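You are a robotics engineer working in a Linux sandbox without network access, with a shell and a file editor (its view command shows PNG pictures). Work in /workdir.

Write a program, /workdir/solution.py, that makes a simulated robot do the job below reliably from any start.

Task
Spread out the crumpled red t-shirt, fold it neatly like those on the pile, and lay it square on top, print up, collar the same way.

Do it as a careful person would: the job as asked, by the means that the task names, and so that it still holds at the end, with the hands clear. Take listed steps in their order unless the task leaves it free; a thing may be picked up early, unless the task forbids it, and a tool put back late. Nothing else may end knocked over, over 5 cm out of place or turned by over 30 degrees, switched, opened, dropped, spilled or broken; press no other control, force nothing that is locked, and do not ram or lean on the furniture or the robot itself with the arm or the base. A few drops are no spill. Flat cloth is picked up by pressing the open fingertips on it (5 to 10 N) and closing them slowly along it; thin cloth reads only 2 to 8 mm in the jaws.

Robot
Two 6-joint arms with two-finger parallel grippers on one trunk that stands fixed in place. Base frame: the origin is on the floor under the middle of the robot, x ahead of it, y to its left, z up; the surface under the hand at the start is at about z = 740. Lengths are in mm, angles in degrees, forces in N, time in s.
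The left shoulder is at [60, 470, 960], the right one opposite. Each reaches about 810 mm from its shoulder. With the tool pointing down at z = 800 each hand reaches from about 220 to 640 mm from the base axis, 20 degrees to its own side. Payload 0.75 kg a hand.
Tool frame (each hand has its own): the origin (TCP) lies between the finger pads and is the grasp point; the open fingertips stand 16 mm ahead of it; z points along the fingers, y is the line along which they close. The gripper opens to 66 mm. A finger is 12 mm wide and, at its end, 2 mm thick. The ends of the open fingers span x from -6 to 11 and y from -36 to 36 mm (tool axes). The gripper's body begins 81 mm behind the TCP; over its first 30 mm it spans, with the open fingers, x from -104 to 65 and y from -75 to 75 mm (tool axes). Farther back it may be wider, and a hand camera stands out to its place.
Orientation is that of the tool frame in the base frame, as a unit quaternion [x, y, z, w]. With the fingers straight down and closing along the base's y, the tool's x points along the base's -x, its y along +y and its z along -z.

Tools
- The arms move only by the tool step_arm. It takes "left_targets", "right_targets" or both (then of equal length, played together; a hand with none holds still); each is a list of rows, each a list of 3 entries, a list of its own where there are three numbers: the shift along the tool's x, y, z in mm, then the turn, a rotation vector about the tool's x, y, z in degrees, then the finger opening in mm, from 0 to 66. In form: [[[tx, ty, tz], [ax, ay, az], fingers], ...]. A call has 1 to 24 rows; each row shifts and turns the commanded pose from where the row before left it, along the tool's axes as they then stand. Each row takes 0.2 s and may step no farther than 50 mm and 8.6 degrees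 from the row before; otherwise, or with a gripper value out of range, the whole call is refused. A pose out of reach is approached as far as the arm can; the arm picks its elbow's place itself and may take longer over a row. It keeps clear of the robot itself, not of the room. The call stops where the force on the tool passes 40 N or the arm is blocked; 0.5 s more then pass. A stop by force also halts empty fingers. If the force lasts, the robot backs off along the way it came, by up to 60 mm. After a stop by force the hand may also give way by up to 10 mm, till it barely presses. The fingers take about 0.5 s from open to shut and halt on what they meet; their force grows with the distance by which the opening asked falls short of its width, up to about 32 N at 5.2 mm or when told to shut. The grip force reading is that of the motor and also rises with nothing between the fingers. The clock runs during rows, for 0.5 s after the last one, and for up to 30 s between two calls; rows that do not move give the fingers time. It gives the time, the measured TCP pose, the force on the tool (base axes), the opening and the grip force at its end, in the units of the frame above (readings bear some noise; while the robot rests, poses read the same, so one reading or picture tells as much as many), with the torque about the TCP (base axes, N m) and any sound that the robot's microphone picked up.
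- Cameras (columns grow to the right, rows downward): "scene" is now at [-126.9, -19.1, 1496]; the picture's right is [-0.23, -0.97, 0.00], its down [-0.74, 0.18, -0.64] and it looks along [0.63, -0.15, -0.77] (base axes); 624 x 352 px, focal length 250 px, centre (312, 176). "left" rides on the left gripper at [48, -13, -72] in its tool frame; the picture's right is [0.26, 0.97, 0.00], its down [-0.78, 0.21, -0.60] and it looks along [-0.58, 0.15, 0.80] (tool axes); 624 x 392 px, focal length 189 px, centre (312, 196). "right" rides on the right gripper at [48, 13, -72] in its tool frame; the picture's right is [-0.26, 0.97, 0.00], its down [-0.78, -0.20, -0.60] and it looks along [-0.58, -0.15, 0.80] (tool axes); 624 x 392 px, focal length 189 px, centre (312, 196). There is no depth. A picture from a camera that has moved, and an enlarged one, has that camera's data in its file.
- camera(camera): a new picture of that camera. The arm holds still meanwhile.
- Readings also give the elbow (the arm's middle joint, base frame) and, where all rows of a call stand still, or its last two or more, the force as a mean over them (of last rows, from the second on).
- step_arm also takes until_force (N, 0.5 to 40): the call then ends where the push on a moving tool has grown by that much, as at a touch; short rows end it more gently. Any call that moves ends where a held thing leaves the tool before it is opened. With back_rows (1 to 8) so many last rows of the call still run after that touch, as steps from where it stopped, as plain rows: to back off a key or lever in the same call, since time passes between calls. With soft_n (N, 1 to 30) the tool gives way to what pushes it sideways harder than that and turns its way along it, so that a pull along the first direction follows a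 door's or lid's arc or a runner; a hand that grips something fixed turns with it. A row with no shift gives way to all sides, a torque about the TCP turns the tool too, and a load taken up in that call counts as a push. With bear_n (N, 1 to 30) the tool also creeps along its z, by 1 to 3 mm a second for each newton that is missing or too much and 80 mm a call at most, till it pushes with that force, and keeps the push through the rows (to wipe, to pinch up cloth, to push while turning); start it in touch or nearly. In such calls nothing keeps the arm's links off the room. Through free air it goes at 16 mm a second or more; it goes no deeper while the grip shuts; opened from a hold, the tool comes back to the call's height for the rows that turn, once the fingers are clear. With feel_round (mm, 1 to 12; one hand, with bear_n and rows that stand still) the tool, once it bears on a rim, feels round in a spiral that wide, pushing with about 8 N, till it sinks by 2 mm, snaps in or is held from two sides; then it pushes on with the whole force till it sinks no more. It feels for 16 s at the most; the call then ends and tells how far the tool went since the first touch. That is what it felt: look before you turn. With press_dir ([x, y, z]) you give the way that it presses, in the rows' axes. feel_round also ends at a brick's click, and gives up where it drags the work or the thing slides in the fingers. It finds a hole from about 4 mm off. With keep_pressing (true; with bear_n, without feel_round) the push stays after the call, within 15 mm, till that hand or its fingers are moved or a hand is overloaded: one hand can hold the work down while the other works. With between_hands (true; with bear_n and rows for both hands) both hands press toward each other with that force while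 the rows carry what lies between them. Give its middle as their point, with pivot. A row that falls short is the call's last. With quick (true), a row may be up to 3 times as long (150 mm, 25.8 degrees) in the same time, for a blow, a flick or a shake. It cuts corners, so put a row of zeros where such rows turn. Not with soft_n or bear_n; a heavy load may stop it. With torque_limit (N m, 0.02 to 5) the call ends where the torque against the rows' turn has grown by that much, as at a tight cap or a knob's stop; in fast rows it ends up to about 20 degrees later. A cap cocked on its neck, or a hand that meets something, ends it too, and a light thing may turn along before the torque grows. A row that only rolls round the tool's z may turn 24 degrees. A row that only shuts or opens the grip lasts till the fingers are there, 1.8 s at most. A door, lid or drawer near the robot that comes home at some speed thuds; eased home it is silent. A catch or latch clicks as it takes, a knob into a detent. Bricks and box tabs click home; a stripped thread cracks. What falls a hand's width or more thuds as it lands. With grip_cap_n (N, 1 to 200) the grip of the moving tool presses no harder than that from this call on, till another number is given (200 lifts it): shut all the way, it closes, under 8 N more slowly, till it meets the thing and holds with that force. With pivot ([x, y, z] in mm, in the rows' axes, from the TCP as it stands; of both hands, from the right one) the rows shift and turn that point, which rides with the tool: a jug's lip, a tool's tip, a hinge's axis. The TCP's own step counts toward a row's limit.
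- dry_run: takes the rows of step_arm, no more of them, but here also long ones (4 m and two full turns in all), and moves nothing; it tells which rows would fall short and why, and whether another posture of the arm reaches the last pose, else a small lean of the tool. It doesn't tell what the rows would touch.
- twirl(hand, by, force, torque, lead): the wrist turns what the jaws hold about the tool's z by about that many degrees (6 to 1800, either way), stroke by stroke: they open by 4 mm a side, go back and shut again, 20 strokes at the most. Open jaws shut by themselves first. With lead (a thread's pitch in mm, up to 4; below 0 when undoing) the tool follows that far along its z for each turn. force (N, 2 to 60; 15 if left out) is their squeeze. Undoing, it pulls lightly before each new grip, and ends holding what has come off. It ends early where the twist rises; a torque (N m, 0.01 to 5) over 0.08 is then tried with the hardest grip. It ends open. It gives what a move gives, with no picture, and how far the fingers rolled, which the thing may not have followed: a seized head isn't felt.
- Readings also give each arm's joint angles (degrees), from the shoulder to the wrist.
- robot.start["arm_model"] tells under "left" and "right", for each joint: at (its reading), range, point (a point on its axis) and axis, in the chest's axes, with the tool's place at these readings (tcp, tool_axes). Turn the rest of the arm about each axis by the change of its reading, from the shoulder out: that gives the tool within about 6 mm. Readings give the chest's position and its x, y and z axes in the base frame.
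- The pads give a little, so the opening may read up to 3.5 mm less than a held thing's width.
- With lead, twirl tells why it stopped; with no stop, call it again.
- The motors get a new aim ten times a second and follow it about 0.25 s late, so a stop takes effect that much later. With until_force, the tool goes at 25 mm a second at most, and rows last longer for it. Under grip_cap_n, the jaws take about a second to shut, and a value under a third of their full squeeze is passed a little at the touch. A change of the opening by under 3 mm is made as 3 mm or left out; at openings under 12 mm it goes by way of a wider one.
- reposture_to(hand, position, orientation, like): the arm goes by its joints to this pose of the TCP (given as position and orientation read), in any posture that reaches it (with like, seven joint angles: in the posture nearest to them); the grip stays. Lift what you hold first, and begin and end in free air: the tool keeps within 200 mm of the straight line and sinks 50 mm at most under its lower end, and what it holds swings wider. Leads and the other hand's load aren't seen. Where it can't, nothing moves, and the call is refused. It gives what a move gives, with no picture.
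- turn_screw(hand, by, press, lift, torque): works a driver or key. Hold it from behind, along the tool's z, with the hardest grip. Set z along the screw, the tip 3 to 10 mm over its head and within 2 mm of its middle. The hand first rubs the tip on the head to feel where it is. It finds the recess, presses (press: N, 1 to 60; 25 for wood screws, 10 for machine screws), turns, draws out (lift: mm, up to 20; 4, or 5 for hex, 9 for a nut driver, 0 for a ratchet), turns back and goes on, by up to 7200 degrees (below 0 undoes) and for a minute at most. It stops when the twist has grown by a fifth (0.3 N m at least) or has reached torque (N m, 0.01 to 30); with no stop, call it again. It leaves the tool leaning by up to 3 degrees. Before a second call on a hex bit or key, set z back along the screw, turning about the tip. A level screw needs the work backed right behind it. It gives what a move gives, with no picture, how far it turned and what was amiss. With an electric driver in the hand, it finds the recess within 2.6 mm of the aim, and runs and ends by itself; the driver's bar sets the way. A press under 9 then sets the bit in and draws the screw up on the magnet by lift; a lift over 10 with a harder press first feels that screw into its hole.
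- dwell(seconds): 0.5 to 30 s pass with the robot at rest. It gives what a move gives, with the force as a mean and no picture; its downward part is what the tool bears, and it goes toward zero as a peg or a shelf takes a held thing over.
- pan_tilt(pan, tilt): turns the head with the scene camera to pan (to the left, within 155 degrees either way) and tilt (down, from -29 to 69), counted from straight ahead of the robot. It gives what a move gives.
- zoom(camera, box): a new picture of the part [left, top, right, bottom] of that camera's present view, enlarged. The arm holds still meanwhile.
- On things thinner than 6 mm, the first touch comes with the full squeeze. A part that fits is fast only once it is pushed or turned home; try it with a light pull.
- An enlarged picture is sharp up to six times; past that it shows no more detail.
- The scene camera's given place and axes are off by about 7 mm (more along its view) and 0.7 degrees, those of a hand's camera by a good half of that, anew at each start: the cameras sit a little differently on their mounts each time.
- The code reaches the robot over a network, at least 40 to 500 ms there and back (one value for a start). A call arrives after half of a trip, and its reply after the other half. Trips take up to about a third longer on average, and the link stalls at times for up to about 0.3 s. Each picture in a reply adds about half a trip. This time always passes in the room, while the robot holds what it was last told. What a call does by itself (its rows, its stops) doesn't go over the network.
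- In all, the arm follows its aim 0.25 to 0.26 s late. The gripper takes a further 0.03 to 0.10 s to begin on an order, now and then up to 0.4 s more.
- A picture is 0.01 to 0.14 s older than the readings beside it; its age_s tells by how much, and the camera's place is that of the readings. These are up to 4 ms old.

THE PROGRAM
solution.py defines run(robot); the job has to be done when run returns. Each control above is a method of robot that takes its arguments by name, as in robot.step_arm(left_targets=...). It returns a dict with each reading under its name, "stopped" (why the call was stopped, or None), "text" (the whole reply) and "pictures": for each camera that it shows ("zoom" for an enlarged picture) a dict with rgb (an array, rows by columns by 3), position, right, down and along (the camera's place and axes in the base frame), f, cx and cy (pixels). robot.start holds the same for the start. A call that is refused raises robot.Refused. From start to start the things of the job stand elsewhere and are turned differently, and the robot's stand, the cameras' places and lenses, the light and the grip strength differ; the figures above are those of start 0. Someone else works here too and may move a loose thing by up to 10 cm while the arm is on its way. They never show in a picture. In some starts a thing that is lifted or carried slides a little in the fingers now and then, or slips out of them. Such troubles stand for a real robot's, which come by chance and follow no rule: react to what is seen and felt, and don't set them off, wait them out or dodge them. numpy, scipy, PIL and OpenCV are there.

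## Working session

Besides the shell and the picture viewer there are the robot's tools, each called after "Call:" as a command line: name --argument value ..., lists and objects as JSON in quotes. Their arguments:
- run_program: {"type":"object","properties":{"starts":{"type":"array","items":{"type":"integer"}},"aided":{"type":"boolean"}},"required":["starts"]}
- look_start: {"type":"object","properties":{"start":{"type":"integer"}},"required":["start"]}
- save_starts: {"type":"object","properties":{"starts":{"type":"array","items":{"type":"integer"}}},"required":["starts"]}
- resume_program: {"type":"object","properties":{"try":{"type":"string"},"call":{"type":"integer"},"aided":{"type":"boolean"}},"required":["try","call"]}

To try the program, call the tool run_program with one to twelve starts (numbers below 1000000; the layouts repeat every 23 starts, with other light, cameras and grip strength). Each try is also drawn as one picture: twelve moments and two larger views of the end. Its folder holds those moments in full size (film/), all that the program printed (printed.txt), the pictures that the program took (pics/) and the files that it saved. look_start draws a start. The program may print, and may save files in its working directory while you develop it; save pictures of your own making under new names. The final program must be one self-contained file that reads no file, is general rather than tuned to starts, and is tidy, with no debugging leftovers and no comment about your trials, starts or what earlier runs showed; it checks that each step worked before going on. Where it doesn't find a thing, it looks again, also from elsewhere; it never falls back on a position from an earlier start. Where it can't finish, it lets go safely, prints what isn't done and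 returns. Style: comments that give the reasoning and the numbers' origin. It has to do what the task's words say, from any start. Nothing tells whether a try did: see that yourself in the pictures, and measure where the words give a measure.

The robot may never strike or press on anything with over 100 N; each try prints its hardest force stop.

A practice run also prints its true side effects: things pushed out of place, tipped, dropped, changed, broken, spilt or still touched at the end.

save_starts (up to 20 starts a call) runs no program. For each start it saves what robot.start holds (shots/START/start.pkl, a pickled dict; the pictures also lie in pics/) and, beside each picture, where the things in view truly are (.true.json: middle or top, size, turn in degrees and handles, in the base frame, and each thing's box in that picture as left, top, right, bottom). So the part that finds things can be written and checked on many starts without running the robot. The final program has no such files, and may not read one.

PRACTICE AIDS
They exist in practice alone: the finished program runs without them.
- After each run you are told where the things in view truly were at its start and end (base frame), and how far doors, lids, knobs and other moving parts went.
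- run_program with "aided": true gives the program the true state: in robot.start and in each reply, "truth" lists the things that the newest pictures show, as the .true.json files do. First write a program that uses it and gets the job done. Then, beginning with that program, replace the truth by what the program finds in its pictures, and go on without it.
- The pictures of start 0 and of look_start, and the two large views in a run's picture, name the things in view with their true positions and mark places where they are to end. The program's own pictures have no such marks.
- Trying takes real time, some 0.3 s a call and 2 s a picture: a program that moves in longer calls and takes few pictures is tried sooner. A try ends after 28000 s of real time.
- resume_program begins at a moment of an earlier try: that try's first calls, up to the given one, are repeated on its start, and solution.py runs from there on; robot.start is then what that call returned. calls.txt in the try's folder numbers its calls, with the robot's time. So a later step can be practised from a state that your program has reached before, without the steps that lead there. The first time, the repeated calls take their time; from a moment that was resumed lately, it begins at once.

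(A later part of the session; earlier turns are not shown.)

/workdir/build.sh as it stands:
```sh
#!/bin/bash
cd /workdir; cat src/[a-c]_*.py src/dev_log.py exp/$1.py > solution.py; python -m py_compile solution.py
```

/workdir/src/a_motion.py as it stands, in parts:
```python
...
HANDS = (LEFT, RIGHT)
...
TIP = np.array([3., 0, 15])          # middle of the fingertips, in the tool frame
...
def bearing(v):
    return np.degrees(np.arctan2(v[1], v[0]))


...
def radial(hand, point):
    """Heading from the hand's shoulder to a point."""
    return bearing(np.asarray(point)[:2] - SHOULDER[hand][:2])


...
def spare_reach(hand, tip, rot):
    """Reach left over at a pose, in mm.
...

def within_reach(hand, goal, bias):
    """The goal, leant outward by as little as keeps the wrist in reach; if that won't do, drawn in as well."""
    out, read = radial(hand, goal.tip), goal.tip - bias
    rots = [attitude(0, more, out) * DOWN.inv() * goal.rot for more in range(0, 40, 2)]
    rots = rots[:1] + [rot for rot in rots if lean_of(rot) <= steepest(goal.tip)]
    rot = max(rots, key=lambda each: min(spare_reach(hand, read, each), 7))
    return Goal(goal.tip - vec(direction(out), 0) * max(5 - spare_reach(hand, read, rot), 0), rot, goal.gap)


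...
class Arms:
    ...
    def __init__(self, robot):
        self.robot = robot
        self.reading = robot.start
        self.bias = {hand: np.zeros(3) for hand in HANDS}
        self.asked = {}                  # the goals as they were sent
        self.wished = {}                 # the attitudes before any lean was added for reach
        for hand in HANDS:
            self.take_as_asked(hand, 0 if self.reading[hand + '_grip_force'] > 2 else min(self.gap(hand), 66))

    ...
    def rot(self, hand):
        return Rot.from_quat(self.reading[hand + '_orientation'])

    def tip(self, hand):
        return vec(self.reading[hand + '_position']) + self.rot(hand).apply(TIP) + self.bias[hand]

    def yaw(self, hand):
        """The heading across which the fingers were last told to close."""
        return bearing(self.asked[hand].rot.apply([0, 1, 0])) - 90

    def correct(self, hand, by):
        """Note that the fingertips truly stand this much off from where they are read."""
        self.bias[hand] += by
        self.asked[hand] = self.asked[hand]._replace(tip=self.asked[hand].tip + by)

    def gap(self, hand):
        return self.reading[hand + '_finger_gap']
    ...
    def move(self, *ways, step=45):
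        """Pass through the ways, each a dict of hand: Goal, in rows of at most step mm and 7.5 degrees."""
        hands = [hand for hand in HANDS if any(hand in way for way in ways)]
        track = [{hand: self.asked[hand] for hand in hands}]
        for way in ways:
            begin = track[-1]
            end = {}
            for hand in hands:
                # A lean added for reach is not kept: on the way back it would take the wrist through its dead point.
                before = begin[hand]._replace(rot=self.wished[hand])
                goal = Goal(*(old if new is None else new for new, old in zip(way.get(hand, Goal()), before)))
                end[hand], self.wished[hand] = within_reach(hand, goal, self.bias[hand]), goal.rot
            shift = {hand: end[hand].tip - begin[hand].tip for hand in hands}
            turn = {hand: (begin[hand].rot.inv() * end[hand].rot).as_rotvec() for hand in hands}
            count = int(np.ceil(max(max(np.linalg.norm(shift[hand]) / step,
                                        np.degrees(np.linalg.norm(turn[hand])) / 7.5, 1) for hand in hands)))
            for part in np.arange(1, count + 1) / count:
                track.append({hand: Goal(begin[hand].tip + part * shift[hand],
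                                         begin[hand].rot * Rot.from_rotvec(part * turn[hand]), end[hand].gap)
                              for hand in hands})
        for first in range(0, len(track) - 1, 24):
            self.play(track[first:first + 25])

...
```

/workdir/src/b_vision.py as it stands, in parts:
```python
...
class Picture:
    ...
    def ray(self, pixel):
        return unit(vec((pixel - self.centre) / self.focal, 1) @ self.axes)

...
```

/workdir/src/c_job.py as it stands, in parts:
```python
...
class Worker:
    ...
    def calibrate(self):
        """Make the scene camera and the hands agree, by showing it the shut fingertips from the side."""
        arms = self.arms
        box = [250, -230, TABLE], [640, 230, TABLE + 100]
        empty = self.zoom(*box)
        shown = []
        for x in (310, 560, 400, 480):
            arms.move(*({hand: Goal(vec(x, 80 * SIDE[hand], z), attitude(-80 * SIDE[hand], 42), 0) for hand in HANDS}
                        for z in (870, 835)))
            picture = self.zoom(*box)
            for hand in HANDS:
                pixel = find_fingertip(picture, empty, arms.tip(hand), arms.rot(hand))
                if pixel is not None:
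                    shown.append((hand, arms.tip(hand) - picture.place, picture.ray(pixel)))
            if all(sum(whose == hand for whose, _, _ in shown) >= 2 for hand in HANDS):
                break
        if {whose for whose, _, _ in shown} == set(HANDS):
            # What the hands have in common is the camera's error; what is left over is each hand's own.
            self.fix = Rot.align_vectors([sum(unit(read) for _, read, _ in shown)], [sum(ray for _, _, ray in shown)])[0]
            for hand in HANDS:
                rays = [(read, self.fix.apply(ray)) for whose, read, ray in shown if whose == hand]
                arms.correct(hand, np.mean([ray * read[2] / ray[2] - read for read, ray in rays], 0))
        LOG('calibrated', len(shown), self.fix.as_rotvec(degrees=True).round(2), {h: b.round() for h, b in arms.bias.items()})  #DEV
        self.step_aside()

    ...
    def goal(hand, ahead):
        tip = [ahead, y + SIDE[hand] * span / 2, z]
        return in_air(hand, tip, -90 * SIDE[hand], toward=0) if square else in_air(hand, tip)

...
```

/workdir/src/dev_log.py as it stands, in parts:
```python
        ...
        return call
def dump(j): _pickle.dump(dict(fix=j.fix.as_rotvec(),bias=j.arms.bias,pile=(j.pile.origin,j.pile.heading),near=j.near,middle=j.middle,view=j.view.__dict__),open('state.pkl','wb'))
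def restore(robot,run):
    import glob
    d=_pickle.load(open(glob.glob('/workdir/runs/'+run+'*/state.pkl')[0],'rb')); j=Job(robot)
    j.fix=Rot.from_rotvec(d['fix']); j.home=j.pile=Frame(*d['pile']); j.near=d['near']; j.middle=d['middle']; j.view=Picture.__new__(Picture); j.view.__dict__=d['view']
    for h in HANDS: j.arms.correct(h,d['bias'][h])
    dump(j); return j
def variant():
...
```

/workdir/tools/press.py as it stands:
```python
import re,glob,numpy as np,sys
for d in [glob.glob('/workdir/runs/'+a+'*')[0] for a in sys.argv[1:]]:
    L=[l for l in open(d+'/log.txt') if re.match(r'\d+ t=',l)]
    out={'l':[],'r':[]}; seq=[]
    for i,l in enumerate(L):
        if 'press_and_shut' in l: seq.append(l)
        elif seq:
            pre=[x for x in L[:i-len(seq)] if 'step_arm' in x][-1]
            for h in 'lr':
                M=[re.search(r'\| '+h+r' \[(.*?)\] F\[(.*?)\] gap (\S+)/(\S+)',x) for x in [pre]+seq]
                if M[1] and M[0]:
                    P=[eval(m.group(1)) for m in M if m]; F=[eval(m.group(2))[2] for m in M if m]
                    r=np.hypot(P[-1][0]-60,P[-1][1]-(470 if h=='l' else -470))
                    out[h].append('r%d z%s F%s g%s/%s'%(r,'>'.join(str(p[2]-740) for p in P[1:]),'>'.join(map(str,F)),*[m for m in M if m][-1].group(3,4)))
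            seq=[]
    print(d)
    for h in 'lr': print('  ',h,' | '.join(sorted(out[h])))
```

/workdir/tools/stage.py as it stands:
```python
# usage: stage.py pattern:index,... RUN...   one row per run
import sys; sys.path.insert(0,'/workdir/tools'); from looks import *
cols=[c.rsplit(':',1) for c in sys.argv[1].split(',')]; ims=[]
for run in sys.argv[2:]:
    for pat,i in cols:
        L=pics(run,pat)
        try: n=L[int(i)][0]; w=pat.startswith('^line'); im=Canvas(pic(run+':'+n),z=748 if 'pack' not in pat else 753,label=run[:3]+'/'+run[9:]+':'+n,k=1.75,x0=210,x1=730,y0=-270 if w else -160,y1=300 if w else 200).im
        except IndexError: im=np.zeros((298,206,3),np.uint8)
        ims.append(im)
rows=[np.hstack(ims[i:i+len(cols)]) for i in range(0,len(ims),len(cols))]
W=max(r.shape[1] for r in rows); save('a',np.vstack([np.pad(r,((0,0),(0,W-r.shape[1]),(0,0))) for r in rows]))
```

```bash
cd /workdir && grep -v "truth" runs/045_start13/log.txt | sed -n '/^tail/,$p' | cut -c1-260 | head -50; echo; grep -v "truth" runs/044_start0/log.txt | sed -n '/^tail/,$p' | cut -c1-260 | head -30; echo;  grep -v "truth" runs/044_start20/log.txt | sed -n '/^tail/,$p' | cut -c1-260 | head -30
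```

```text
tail 144.73278994092897 grip [554.04286915  43.75252525] span 107.58259546608113
103 t=165.0 real=6 step_arm pinch<lay_on_pile | l [528, 117, 804] F[-7, 5, 3] gap 65.5/0 w[9, 18, 42] | r [580, -29, 806] F[-10, -7, 2] gap 65.9/0 w[21, 60, 12]
104 t= real=2 zoom zoom<glance
105 t=166.8 real=16 step_arm press_and_shut<pinch | l [528, 115, 761] F[-4, 2, 4] gap 65.1/0 w[12, 13, 39] | r [582, -27, 764] F[-4, -2, 2] gap 65.7/0 w[26, 47, 5]
    !! stopped in row 3 (right hand): the force on the tool passed its limit at 40 N (the readings are from after the stop); the commanded pose is now the measured one ['stopped in row 3 (right hand): the force on the tool passed its limit at 40 N (the reading
SETBACK lay_on_pile a move ended early: stopped in row 3 (right hand): the force on the tool passed its limit at 40 N (the readings are from after the stop); the commanded pose is now the measured one
106 t=172.9 real=72 step_arm let_go<set_down | l [528, 115, 761] F[3, -2, 1] gap 30.2/0 w[13, 13, 39] | r [581, -28, 763] F[3, 1, 0] gap 27.9/0 w[26, 47, 6]
107 t=176.6 real=12 step_arm step_aside<let_go | l [295, 471, 977] F[8, -1, 1] gap 40.3/0 w[1, 76, -1] | r [312, -474, 977] F[8, 0, 1] gap 39.9/0 w[2, 76, -3]
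108 t= real=1 zoom zoom<search
packet [519.  34.] 14.0 [184. 220.] out 2.888249081267375 print 3900.0
demand the packet is not neat True
109 t= real=1 zoom zoom<search
pile at [ 354. -216.] 7
110 t= real=1 zoom zoom<search
packet [519.  34.] 14.0 [184. 219.] out 2.939274538238891 print 3940.0
demand the packet is not neat True
tail 143.5051444691631 grip [551.8954389   42.17938338] span 107.89765478008499
111 t=180.4 real=3 step_arm pinch<lay_on_pile | l [527, 115, 804] F[-7, 5, 2] gap 65.9/0 w[8, 18, 43] | r [577, -34, 809] F[-12, -8, 2] gap 65.9/0 w[22, 56, 11]
112 t= real=1 zoom zoom<glance
113 t=181.8 real=3 step_arm press_and_shut<pinch | l [528, 113, 762] F[-6, 5, 7] gap 65.9/0 w[13, 12, 39] | r [582, -25, 763] F[0, -2, 10] gap 65.9/0 w[26, 45, 5]
114 t=183.2 real=32 step_arm press_and_shut<pinch | l [531, 108, 754] F[6, -5, 0] gap 32.5/0 w[11, 11, 41] | r [584, -23, 759] F[-7, -4, -1] gap 30.0/0 w[28, 42, 4]
    !! stopped in row 4 (right hand): the force on the tool passed its limit at 40 N (the readings are from after the stop); the commanded pose is now the measured one ['stopped in row 4 (right hand): the force on the tool passed its limit at 40 N (the reading
SETBACK lay_on_pile a move ended early: stopped in row 4 (right hand): the force on the tool passed its limit at 40 N (the readings are from after the stop); the commanded pose is now the measured one
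115 t=184.9 real=13 step_arm let_go<set_down | l [531, 110, 754] F[7, -4, 0] gap 30.4/0 w[10, 11, 41] | r [584, -22, 760] F[-6, -3, 0] gap 30.2/0 w[28, 42, 4]
116 t=188.5 real=29 step_arm step_aside<let_go | l [293, 475, 980] F[7, 0, 2] gap 39.7/0 w[1, 77, -2] | r [309, -472, 977] F[8, 0, 1] gap 40.1/0 w[2, 76, -2]
117 t= real=2 zoom zoom<search
packet [518.  33.] 13.0 [185. 220.] out 4.201381711705892 print 3816.0
demand the packet is not neat True
118 t= real=1 zoom zoom<search
pile at [ 354. -216.] 7
119 t= real=1 zoom zoom<search
packet [518.  33.] 13.0 [185. 220.] out 4.349926017611168 print 3820.0
demand the packet is not neat True
tail 143.46062229090617 grip [550.79102534  40.56797256] span 109.13266103667999
120 t=192.3 real=4 step_arm pinch<lay_on_pile | l [526, 118, 811] F[-6, 4, 2] gap 65.5/0 w[11, 19, 40] | r [578, -38, 811] F[-16, -11, 2] gap 65.9/0 w[20, 59, 14]
121 t= real=1 zoom zoom<glance
122 t=193.7 real=6 step_arm press_and_shut<pinch | l [528, 114, 762] F[-12, 9, 11] gap 65.7/0 w[15, 13, 35] | r [580, -28, 763] F[0, -2, 8] gap 65.9/0 w[25, 46, 7]
123 t=194.9 real=21 step_arm press_and_shut<pinch | l [530, 109, 758] F[9, -6, -3] gap 49.4/0 w[14, 13, 36] | r [580, -22, 764] F[14, 12, 1] gap 65.5/0 w[26, 44, 7]
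    !! stopped in row 3 (right hand): the force on the tool passed its limit at 40 N (the readings are from after the stop); the commanded pose is now the measured one ['stopped in row 3 (right hand): the force on the tool passed its limit at 40 N (the reading
SETBACK lay_on_pile a move ended early: stopped in row 3 (right hand): the force on the tool passed its limit at 40 N (the readings are from after the stop); the commanded pose is now the measured one
124 t=201.1 real=119 step_arm let_go<set_down | l [527, 112, 756] F[5, -3, 0] gap 30.2/0 w[15, 13, 36] | r [582, -25, 764] F[9, 6, 0] gap 30.0/0 w[26, 45, 7]
125 t=204.7 real=41 step_arm step_aside<let_go | l [292, 476, 980] F[7, -1, 1] gap 40.3/0 w[1, 77, -3] | r [312, -474, 981] F[8, -1, 1] gap 39.9/0 w[1, 77, -2]
126 t= real=2 zoom zoom<search
packet [517.  32.] 12.5 [185. 220.] out 4.93573948677647 print 3756.0
demand the packet is not neat True
127 t= real=2 zoom zoom<search
pile at [ 354. -216.] 7
128 t= real=1 zoom zoom<search
packet [517.  32.] 12.5 [186. 220.] out 4.935739486776498 print 3772.0
demand the packet is not neat True

tail 144.29089054369786 grip [528.49067751  20.94218151] span 124.74485694458923
114 t=192.9 real=2 step_arm pinch<lay_on_pile | l [521, 95, 807] F[-3, 4, 3] gap 66.0/0 | r [538, -53, 807] F[-5, -4, 3] gap 66.0/0
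115 t= real=1 zoom zoom<glance
116 t=194.4 real=2 step_arm press_and_shut<pinch | l [520, 93, 764] F[-3, 4, 3] gap 66.0/0 | r [539, -52, 761] F[-8, -7, 4] gap 66.0/0
117 t=195.3 real=5 step_arm press_and_shut<pinch | l [521, 92, 758] F[-6, 6, 9] gap 66.0/0 | r [539, -51, 754] F[-12, -11, 8] gap 66.0/0
118 t=197.1 real=18 step_arm press_and_shut<pinch | l [523, 78, 752] F[-7, 6, 11] gap 7.6/28 | r [543, -38, 751] F[-8, -7, 10] gap 4.4/32
119 t=200.1 real=35 step_arm carry<lay_on_pile | l [430, 77, 967] F[1, -2, -5] gap 7.2/26 | r [446, -46, 967] F[0, 2, -5] gap 4.3/32
120 t= real=4 zoom zoom<lay_on_pile
pile at [ 363. -214.] 0
121 t=203.2 real=25 step_arm carry<steer | l [249, -151, 1006] F[-3, 15, -5] gap 7.2/26 | r [259, -272, 1007] F[4, 6, 2] gap 4.3/32
122 t=204.5 real=9 step_arm carry<steer | l [252, -157, 954] F[0, -3, 3] gap 7.2/26 | r [264, -278, 952] F[-1, 3, 4] gap 4.3/32
123 t=205.8 real=9 step_arm carry<steer | l [321, -150, 898] F[-6, 14, -1] gap 7.2/27 | r [329, -278, 900] F[-5, 0, 0] gap 4.3/32
124 t=207.3 real=15 step_arm carry<steer | l [377, -150, 852] F[-7, 14, 1] gap 7.2/27 | r [390, -277, 852] F[-6, -1, 1] gap 4.3/32
125 t=208.6 real=10 step_arm carry<steer | l [388, -151, 821] F[-8, 16, 4] gap 7.2/27 | r [401, -277, 820] F[-1, 1, 4] gap 4.3/31
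at [array([60., 30., 19.]), array([-61.,  33.,  18.])] end 28.936335815546784
126 t=210.8 real=24 step_arm wipe_off<lay_on_pile | l [389, -113, 829] F[6, -14, -4] gap 25.0/0 | r [396, -314, 845] F[-1, 0, -5] gap 24.2/0
127 t=214.8 real=26 step_arm step_aside<wipe_off | l [293, 468, 973] F[4, 0, -4] gap 39.7/0 | r [303, -470, 975] F[1, 1, -4] gap 40.3/0
128 t= real=1 zoom zoom<search
on pile [ 25. -19.] -1.0 [196. 223.] out 23.4801038406097
129 t=219.0 real=10 step_arm move_pile<finish | r [372, -94, 784] F[2, 3, 2] gap 66.0/0
130 t=223.2 real=126 step_arm move_pile<finish | r [360, -263, 761] F[-4, -5, 0] gap 66.0/0
131 t=227.3 real=31 step_arm move_pile<finish | r [303, -471, 976] F[1, 1, -5] gap 40.0/0
132 t= real=1 zoom zoom<search
pile at [ 360. -377.] 4

tail 156.70356381049186 grip [5.37567716e+02 1.47610923e-01] span 117.2209098272192
106 t=167.0 real=4 step_arm pinch<lay_on_pile | l [527, 70, 801] F[-8, 7, 2] gap 65.9/0 | r [545, -65, 811] F[-4, -3, 2] gap 65.9/0
107 t= real=1 zoom zoom<glance
108 t=168.1 real=3 step_arm press_and_shut<pinch | l [532, 66, 763] F[-9, 8, 3] gap 65.9/0 | r [547, -64, 760] F[-3, -2, 4] gap 65.9/0
109 t=168.8 real=8 step_arm press_and_shut<pinch | l [532, 65, 754] F[-8, 7, 4] gap 65.9/0 | r [547, -64, 753] F[-4, -3, 4] gap 65.9/0
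110 t=169.6 real=7 step_arm press_and_shut<pinch | l [534, 63, 753] F[-13, 12, 12] gap 65.9/0 | r [548, -63, 752] F[-4, -4, 13] gap 65.9/0
111 t=171.3 real=18 step_arm press_and_shut<pinch | l [538, 52, 746] F[-5, 5, 8] gap 6.3/12 | r [549, -53, 748] F[-8, -7, 8] gap 8.9/11
112 t=174.1 real=20 step_arm carry<lay_on_pile | l [440, 52, 977] F[-1, 0, -6] gap 6.3/11 | r [454, -58, 982] F[1, 1, -5] gap 7.8/8
113 t= real=1 zoom zoom<lay_on_pile
pile at [ 442. -257.] 23
114 t=177.0 real=27 step_arm carry<steer | l [317, -223, 1013] F[1, 11, -3] gap 6.3/12 | r [373, -336, 1015] F[3, 12, 0] gap 8.9/12
115 t=178.0 real=7 step_arm carry<steer | l [321, -234, 968] F[3, -11, 2] gap 6.3/11 | r [376, -346, 967] F[-5, 10, 3] gap 8.9/11
116 t=179.4 real=11 step_arm carry<steer | l [392, -214, 912] F[3, -9, 3] gap 6.3/11 | r [446, -323, 908] F[-10, 5, 0] gap 8.1/9
117 t=180.6 real=14 step_arm carry<steer | l [450, -189, 854] F[3, -7, 1] gap 6.3/11 | r [505, -294, 852] F[-9, 1, 2] gap 7.8/9
118 t=181.7 real=19 step_arm carry<steer | l [455, -177, 820] F[4, -10, 2] gap 6.3/11 | r [515, -285, 818] F[-11, 3, 5] gap 8.5/10
at [array([67., 47., 18.]), array([-53.,  51.,  16.])] end 47.555345715737786
119 t=183.8 real=29 step_arm wipe_off<lay_on_pile | l [440, -141, 822] F[6, -12, -7] gap 24.1/0 | r [528, -327, 837] F[0, 1, -6] gap 23.7/0
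120 t=184.9 real=5 step_arm step_aside<wipe_off | l [439, -104, 853] F[5, -13, -7] gap 24.1/0 | r [531, -385, 875] F[1, 0, -6] gap 23.7/0
    !! None ['left hand out of reach, approached as far as the arm can: row 3 (row 3: joint 6 at its end (1 is at the shoulder); short by 24.0 mm and 1.0 degrees)']
SETBACK lay_on_pile a move ended early: out of reach
121 t=185.9 real=1 step_arm let_go<set_down | l [439, -103, 852] F[4, -9, -7] gap 30.3/0 | r [531, -386, 877] F[3, 0, -5] gap 29.6/0
122 t=186.9 real=1 step_arm step_aside<let_go | l [440, -94, 860] F[6, -12, -5] gap 30.3/0 | r [529, -414, 883] F[-1, 0, -5] gap 29.6/0
    !! None ['left hand out of reach, approached as far as the arm can: row 2 (row 2: joint 6 at its end (1 is at the shoulder); short by 24.0 mm and 0.0 degrees)']
123 t=187.7 real=1 step_arm let_go<set_down | l [440, -94, 860] F[5, -12, -5] gap 30.3/0 | r [530, -415, 884] F[0, 1, -4] gap 29.6/0
124 t=188.8 real=1 step_arm step_aside<let_go | l [440, -85, 866] F[5, -10, -5] gap 30.3/0 | r [531, -446, 890] F[-2, 1, -4] gap 29.6/0
    !! None ['left hand out of reach, approached as far as the arm can: row 2 (row 2: joint 6 at its end (1 is at the shoulder); short by 23.0 mm and 0.0 degrees)']
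125 t= real=1 zoom zoom<search
on pile [ 9. -2.] -6.5 [193. 210.] out 7.682008867136545
126 t=192.3 real=3 step_arm move_pile<finish | r [419, -171, 910] F[-3, -28, 4] gap 65.5/0
    !! None ['right hand out of reach, approached as far as the arm can: row 14 (row 14: the arm would meet the other arm; short by 38.0 mm and 0.0 degrees)']
```

```bash
cd /workdir && python tools/stage.py '^line:-1,^strip:0,^strip:1,^strip:-1,^packet:0' 044_start0 044_start20 045_start13 045_start14; python tools/sleeve.py 042_start12 042_start3 043_start16 043_start7 044_start0 044_start20 045_start13 045_start14
```

```text
v (190, 210, 230, 250, 280, 310, 340, 370)
042 12 l tip0 [237 330] pinch [227 303] hand [-27 332] tip [ -6 342] glance [89 88 86 85 86 92 98 94] more 27
042 12 r tip0 [225 353] pinch [218 326] hand [ -4 337] tip [  7 344] glance [  0 107 104 104 104 103 113 111] more 29
                                           end tip [-44 339] strip  [81 80 78 75 68 74 78 75]
                                           end tip [-34 339] strip  [99 93 94 94 94 92 97 99]
043 16 l tip0 [248 330] pinch [234 308] hand [-30 332] tip [-37 342] glance [ 0 70 70 71 76 81 82 82] more -3
043 16 r tip0 [230 306] pinch [214 277] hand [-31 319] tip [ -6 321] glance [ 98  98  96  94  96 101 107 107] more 34
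                                           end tip [-40 342] strip  [72 72 72 72 78 83 82 84]
                                           end tip [-42 321] strip  [88 80 80 80 83 87 90 91]
043  7 l tip0 [246 330] pinch [232 319] hand [-38 328] tip [-38 342] glance [77 80 80 80 80 81 81 80] more -3
043  7 r tip0 [230 337] pinch [218 322] hand [-21 337] tip [-20 352] glance [ 0 89 89 91 93 95 96 96] more 8
                                           end tip [-55 327] strip  [79 80 80 80 80 81 79 80]
                                           end tip [-42 345] strip  [93 87 88 90 93 95 96 96]
044  0 l tip0 [182 328] pinch [187 339] hand [  8 358] tip [ 12 341] glance [ 0  0  0  0  0 80 78 79] more -7
044  0 r tip0 [237 336] pinch [222 317] hand [-21 331] tip [-12 344] glance [ 0 93 92 93 92 93 92 90] more -7
                                           end tip [ 10 343] strip  [80 81 79 78 79 78 78 77]
                                           end tip [-45 336] strip  [93 93 92 93 92 93 92 90]
044 20 l tip0 [250 330] pinch [227 325] hand [-24 337] tip [-24 345] glance [ 0 79 77 76 76 76 77 75] more -10
044 20 r tip0 [227 319] pinch [210 298] hand [-35 326] tip [-32 344] glance [ 0 74 74 77 81 83 86 88] more -10
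                                           end tip [-44 350] strip  [79 77 75 74 72 70 69 67]
                                           end tip [-26 348] strip  [ 86  77  77  80  87  93  98 102]
045 13 l tip0 [250 336] pinch [237 321] hand [-31 333] tip [-25 348] glance [93 94 94 93 92 94 94 93] more 20
045 13 r tip0 [186 300] pinch [194 273] hand [-34 319] tip [  5 311] glance [  0  81  79  82  84  89 100 103] more 36
                                           end tip [-60 339] strip  [87 86 86 85 84 86 87 85]
                                           end tip [-33 319] strip  [69 60 64 70 72 75 80 85]
045 14 l tip0 [230 306] pinch [220 282] hand [-37 317] tip [-24 334] glance [79 85 84 81 83 91 95 99] more 31
045 14 l tip0 [219 295] pinch [201 275] hand [-50 337] tip [-46 348] glance [ 0 55 56 58 63 66 72 74] more -10
045 14 r tip0 [242 330] pinch [218 333] hand [-29 347] tip [-23 340] glance [ 0  0 75 79 80 83 84 83] more -10
                                           end tip [-63 348] strip  [54 55 56 58 61 66 71 74]
                                           end tip [-35 339] strip  [77 78 80 79 82 84 84 85]
```

View /workdir/view/a.png

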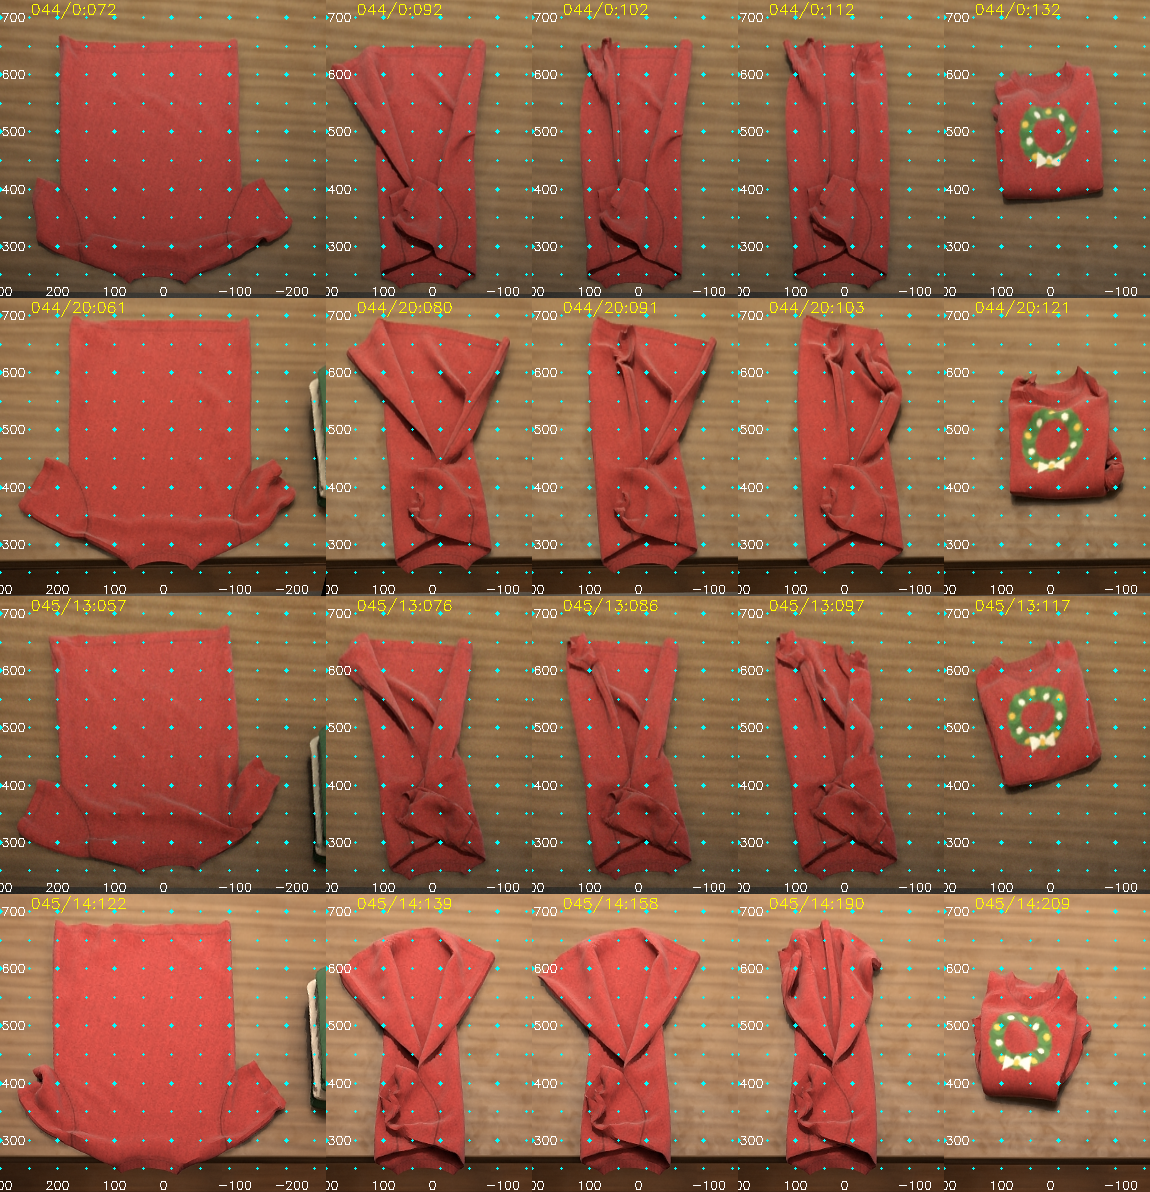

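```bash
cd /workdir && cp src/c_job.py exp/c_job_045.py && cp src/a_motion.py exp/a_motion_045.py && python - <<'E'
import re
def sub(path, old, new, n=1):
    s=open(path).read(); assert s.count(old)==n, (path, old, s.count(old)); open(path,'w').write(s.replace(old,new))
m='src/a_motion.py'; j='src/c_job.py'; d='src/dev_log.py'
# 1. no per-hand bias
sub(m,'''def within_reach(hand, goal, bias):''','''def within_reach(hand, goal):''')
sub(m,'''    out, read = radial(hand, goal.tip), goal.tip - bias
''','''    out = radial(hand, goal.tip)
''')
sub(m,'min(spare_reach(hand, read, each), 7)','min(spare_reach(hand, goal.tip, each), 7)')
sub(m,'spare_reach(hand, read, rot), 0)','spare_reach(hand, goal.tip, rot), 0)')
sub(m,'''        self.bias = {hand: np.zeros(3) for hand in HANDS}
''','')
sub(m,'''self.rot(hand).apply(TIP) + self.bias[hand]''','''self.rot(hand).apply(TIP)''')
sub(m,'''    def yaw(self, hand):
        """The heading across which the fingers were last told to close."""
        return bearing(self.asked[hand].rot.apply([0, 1, 0])) - 90

    def correct(self, hand, by):
        """Note that the fingertips truly stand this much off from where they are read."""
        self.bias[hand] += by
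        self.asked[hand] = self.asked[hand]._replace(tip=self.asked[hand].tip + by)

''','')
sub(m,'within_reach(hand, goal, self.bias[hand])','within_reach(hand, goal)')
sub(j,'''            # What the hands have in common is the camera's error; what is left over is each hand's own.
''','''            # What the hands have in common is the camera's error; their own errors change with the posture.
''')
sub(j,'''            for hand in HANDS:
                rays = [(read, self.fix.apply(ray)) for whose, read, ray in shown if whose == hand]
                arms.correct(hand, np.mean([ray * read[2] / ray[2] - read for read, ray in rays], 0))
''','')
sub(j,''', {h: b.round() for h, b in arms.bias.items()})  #DEV''',''')  #DEV''')
sub(d,'bias=j.arms.bias,','')
sub(d,'''    for h in HANDS: j.arms.correct(h,d['bias'][h])
''','')
E
grep -n "\.yaw(\|bias" src/*.py tools/kin*.py; cat tools/kin.py | head -70
```

```text
import sys; sys.argv=['x','0']; sys.path.insert(0,'/workdir/tools')
exec(open('/workdir/tools/fake.py').read().replace("solution.run(Fake(int(sys.argv[1])))",""))
S=solution; from lib import load; import glob
def P(a): return load(glob.glob('/workdir/runs/'+a.replace(':','*/pics/')+'*.png')[0])
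class F(Fake):
    def zoom(s,**k):
        who=[]; fr=sys._getframe(1)
        while fr: who.append(fr.f_code.co_name); fr=fr.f_back
        return {'pictures':{'zoom':s.pile if 'look_at_pile' in who or who[3]=='lay_on_pile' or who[2]=='lay_on_pile' else s.pic}}
    def step_arm(s,**k):
        r=Fake.step_arm(s,**k)
        for h in S.HANDS: r[h+'_contact_force']=[0,0,10 if r[h+'_position'][2]<775 else 0]; r[h+'_grip_force']=30*(r[h+'_finger_gap']<3)
        return r
f=F(0); f.pic=P('038_start4:046'); f.pile=P('031:112'); j=S.Job(S.Spy(f)); j.near=236; j.middle=10; j.restarts=2; j.turn_head(); j.step_aside(); j.home=j.look_at_pile()
g=j.find_shirt(); m=g.find_seams(); print(m,j.lies_flat(g,False))
j.lay_by_shoulders(g,m); f.pic=P('031:059'); j.fold_sleeves(); f.pic=P('038_start4:095'); j.tuck_hem(); f.pic=P('031:090'); j.fold_in_half(); f.pic=P('031:113'); j.lay_on_pile()
f.pic=f.pile=P('031:135'); j.finish()
print(open('log.txt').read())
```

```bash
cd /workdir && python tools/press.py 045_start14 045_start13 044_start0 044_start20 | fold -w 230; grep -v "truth\|green" runs/045_start14/log.txt | awk '/^strip/{c++} c>=1' | head -48 | cut -c1-150
```

```text
/workdir/runs/045_start14
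   l r405 z4>4 F3>11>12 g3.2/26 | r407 z4>3>3 F4>5>12>15 g2.6/26 | r452 z16>11>10>10>9 F3>3>6>9>9>12 g4.1/12 | r481 z4>3 F3>7>9 g1.9/26 | r504 z4>4>4>4 F4>8>15>17>16 g6.6/5 | r520 z4>4>4>4 F3>10>9>9>10 g4.8/4 | r621 z6>5>5>5 F1>7>
8>9>10 g1.9/3 | r633 z7>6 F2>6>10 g0.0/19 | r634 z7>5>5>5 F1>6>8>8>7 g0.0/1 | r634 z7>6>6>6 F1>12>4>5>5 g0.0/0 | r634 z8>5>5 F1>3>15>6 g3.2/5 | r726 z9>9>9 F4>6>6>12 g2.7/27
   r r417 z2>2 F4>6>9 g3.7/5 | r425 z1>1>1 F3>6>10>11 g4.1/6 | r499 z14>6>2>2>2 F3>4>4>6>9>13 g4.4/6 | r583 z2>1>1>1 F2>9>9>9>10 g6.5/3 | r585 z4>4>4>4 F2>8>9>10>10 g6.1/6 | r615 z3>2 F3>10>9 g3.9/7 | r619 z3>2 F3>7>11 g2.4/22 | r
677 z9>8 F2>12>7 g2.7/26
/workdir/runs/045_start13
   l r340 z3>3 F4>6>11 g2.3/33 | r398 z4>4 F3>11>14 g1.9/33 | r438 z15>9>5>6 F3>4>4>8>13 g2.9/33 | r548 z3>3 F3>10>8 g3.6/8 | r587 z21 F3>4 g65.1/0 | r590 z22>18 F2>14>2 g49.1/0 | r591 z22>14 F3>14>-2 g32.3/0 | r592 z22>18 F2>11>-
3 g49.4/0 | r592 z22>19 F2>8>1 g50.6/0 | r593 z22>18 F2>10>5 g50.0/0 | r594 z22>14 F2>11>-2 g32.3/0 | r594 z22>14 F2>7>0 g32.5/0 | r595 z21>14 F2>11>-2 g32.3/0 | r617 z4>5 F3>15>6 g2.7/6
   r r467 z15>11>11>12 F3>3>8>9>12 g3.4/33 | r471 z5>4 F4>7>13 g1.1/33 | r578 z6>5 F3>14>10 g1.5/34 | r629 z10>8 F1>10>11 g6.1/7 | r677 z22>17 F2>15>0 g32.8/0 | r680 z22>22 F2>13>5 g62.2/2 | r680 z22>23 F2>5>1 g65.1/0 | r682 z22>2
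3 F1>10>2 g65.3/0 | r682 z22>23 F1>8>0 g65.3/0 | r684 z24 F2>2 g65.7/0 | r686 z22>20 F1>12>2 g49.1/0 | r686 z23>24 F2>8>1 g65.5/0 | r688 z23>19 F2>10>-1 g30.0/0 | r726 z18>15 F4>7>13 g2.5/7
/workdir/runs/044_start0
   l r359 z3>3>3 F4>6>15>17 g3.4/32 | r426 z3>3>3 F3>9>11>16 g3.1/32 | r428 z14>8>5>6 F3>2>4>8>13 g2.6/32 | r484 z4>4 F4>8>14 g2.2/32 | r572 z4>3 F4>9>12 g5.2/6 | r606 z24>18>12 F3>3>9>11 g7.6/28 | r614 z4>4 F3>14>8 g3.5/6
   r r403 z3>3>2 F3>7>10>10 g2.6/32 | r409 z3>2>2 F3>3>13>14 g2.2/32 | r468 z14>8>7>7 F3>3>4>12>13 g3.4/32 | r570 z3>2 F2>7>10 g2.8/32 | r600 z4>3 F3>9>9 g1.1/31 | r648 z21>14>11 F3>4>8>10 g4.4/32 | r696 z15>13 F3>8>10 g2.3/12
/workdir/runs/044_start20
   l r381 z4>3 F4>11>11 g4.1/12 | r466 z14>8>8 F2>3>5>9 g7.4/5 | r496 z4>4 F2>6>13 g2.2/33 | r521 z4>3 F3>7>15 g2.6/33 | r634 z23>14>13>6 F2>3>4>12>8 g6.3/12 | r656 z3>3>3 F4>6>13>9 g3.0/8
   r r439 z3>3 F3>10>10 g3.3/10 | r479 z14>11>9 F3>2>8>11 g4.8/6 | r592 z4>3 F4>8>10 g3.0/34 | r632 z4>4 F3>9>11 g2.2/32 | r642 z20>13>12>8 F2>4>4>13>8 g8.9/11 | r702 z6>5>4 F2>4>11>9 g3.3/33
strip [671.  48.] -178.0 length 433.0 top 84.0 all 140.0
hem left 134.92196281143387 67.89686298836928
116 t=188.3 real=4 step_arm pinch<tuck_hem | l [583, 147, 777] F[-15, 10, 2] gap 30.3/0 w[1, 67, 33]
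117 t= real=1 zoom zoom<glance
118 t=189.7 real=14 step_arm press_and_shut<pinch | l [608, 155, 747] F[4, -3, 6] gap 30.3/0 w[2, 58, 30]
119 t=191.0 real=20 step_arm press_and_shut<pinch | l [611, 157, 746] F[-16, 8, 10] gap 0.0/19 w[2, 58, 30]
120 t=192.7 real=8 step_arm pinch<tuck_hem | l [582, 141, 777] F[-17, 10, 1] gap 29.9/0 w[1, 68, 33]
121 t=193.7 real=3 step_arm press_and_shut<pinch | l [605, 149, 747] F[5, -4, 6] gap 29.9/0 w[2, 58, 30]
122 t=195.1 real=13 step_arm press_and_shut<pinch | l [607, 151, 745] F[-17, 9, 8] gap 0.0/0 w[2, 58, 30]
123 t=195.9 real=5 step_arm press_and_shut<pinch | l [608, 151, 745] F[-16, 9, 8] gap 0.0/1 w[2, 58, 30]
124 t=196.9 real=7 step_arm press_and_shut<pinch | l [608, 151, 745] F[-15, 8, 7] gap 0.0/1 w[2, 58, 30]
125 t=198.6 real=19 step_arm pinch<tuck_hem | l [580, 133, 776] F[-16, 11, 1] gap 29.9/0 w[1, 69, 34]
126 t=199.9 real=13 step_arm press_and_shut<pinch | l [604, 141, 747] F[10, -6, 12] gap 29.9/0 w[2, 59, 32]
127 t=201.2 real=17 step_arm press_and_shut<pinch | l [604, 144, 746] F[-9, 5, 4] gap 0.0/0 w[2, 60, 31]
128 t=202.2 real=8 step_arm press_and_shut<pinch | l [604, 144, 746] F[-9, 5, 5] gap 0.0/1 w[2, 60, 31]
129 t=203.1 real=7 step_arm press_and_shut<pinch | l [604, 144, 746] F[-8, 5, 5] gap 0.0/0 w[2, 60, 31]
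SETBACK tuck_hem the fingers get no hold of the cloth
130 t=205.1 real=35 step_arm let_go<set_down | l [604, 142, 748] F[-2, -1, 3] gap 29.6/0 w[2, 60, 31] | r [288, -466, 978] F[2, 0, -1] gap 30.4/0 w[1,
131 t=208.6 real=16 step_arm step_aside<let_go | l [300, 456, 965] F[8, -1, 1] gap 40.0/0 w[2, 75, 1] | r [287, -467, 976] F[6, -1, 2] gap 39.4/0 w[1,
132 t= real=2 zoom zoom<search
   widths [(20, -71, 88), (75, -145, 130), (130, -102, 98), (185, -61, 70), (240, -65, 74), (295, -73, 78), (350, -81, 78), (405, -81, 78)]
strip [669.  48.] -178.0 length 431.0 top 84.0 all 145.0
hem left 144.76152578235764 75.54535704549043
133 t=212.1 real=4 step_arm pinch<tuck_hem | l [580, 158, 777] F[-18, 10, 1] gap 29.9/0 w[2, 73, 31]
134 t= real=1 zoom zoom<glance
135 t=213.6 real=4 step_arm press_and_shut<pinch | l [599, 165, 746] F[2, -2, 7] gap 29.9/0 w[2, 64, 30]
136 t=215.4 real=13 step_arm press_and_shut<pinch | l [601, 166, 745] F[-2, 1, 8] gap 1.5/3 w[2, 63, 30]
137 t=216.3 real=5 step_arm press_and_shut<pinch | l [601, 166, 745] F[-1, 1, 9] gap 1.7/2 w[2, 63, 30]
138 t=217.2 real=12 step_arm press_and_shut<pinch | l [602, 166, 745] F[11, -5, 10] gap 1.9/3 w[2, 62, 30]
139 t=219.4 real=27 step_arm carry<turn_over | l [596, 86, 759] F[4, -2, 1] gap 0.9/0 w[0, 53, 38]
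    !! stopped in row 5 (left hand): the held thing left the tool; the commanded pose is now the measured one ['stopped in row 5 (left hand): the held
SETBACK tuck_hem a move ended early: stopped in row 5 (left hand): the held thing left the tool; the commanded pose is now the measured one
140 t=220.5 real=8 step_arm let_go<set_down | l [595, 86, 759] F[2, -1, 0] gap 29.8/0 w[0, 53, 38] | r [287, -466, 975] F[-1, 0, -1] gap 30.4/0 w[1, 7
141 t=224.1 real=12 step_arm step_aside<let_go | l [312, 466, 978] F[8, 0, 2] gap 39.8/0 w[1, 76, -1] | r [289, -468, 973] F[6, -1, 0] gap 39.4/0 w[1,
142 t= real=2 zoom zoom<search
   widths [(20, -68, 84), (75, -122, 131), (130, -90, 100), (185, -61, 70), (240, -65, 74), (295, -73, 76), (350, -81, 78), (405, -83, 76)]
strip [671.  48.] -178.0 length 433.0 top 84.0 all 140.0
hem left 121.20675045732351 76.37583403924924
143 t=227.9 real=4 step_arm pinch<tuck_hem | l [601, 150, 793] F[-18, 12, 1] gap 29.8/0 w[0, 72, 32]
144 t= real=1 zoom zoom<glance
145 t=229.5 real=3 step_arm press_and_shut<pinch | l [604, 145, 748] F[4, -2, 3] gap 29.8/0 w[0, 62, 33]
146 t=230.4 real=5 step_arm press_and_shut<pinch | l [604, 145, 745] F[4, -2, 15] gap 30.8/3 w[0, 58, 33]
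147 t=231.7 real=30 step_arm press_and_shut<pinch | l [604, 144, 745] F[-17, 9, 6] gap 3.2/5 w[0, 61, 33]
148 t=233.8 real=15 step_arm carry<turn_over | l [622, 93, 753] F[9, -6, -1] gap 3.2/5 w[-1, 48, 37]
149 t=235.6 real=13 step_arm wipe_off<tuck_hem | l [615, 68, 769] F[-1, 2, -5] gap 24.3/0 w[-2, 48, 40]
150 t=239.1 real=12 step_arm step_aside<wipe_off | l [313, 466, 977] F[8, -1, 1] gap 40.1/0 w[1, 76, -1]
151 t= real=1 zoom zoom<search
   widths [(20, -59, 84), (75, -79, 132), (130, -77, 100), (185, -61, 70), (240, -65, 73), (295, -73, 76), (350, -81, 78), (405, -83, 77)]
```

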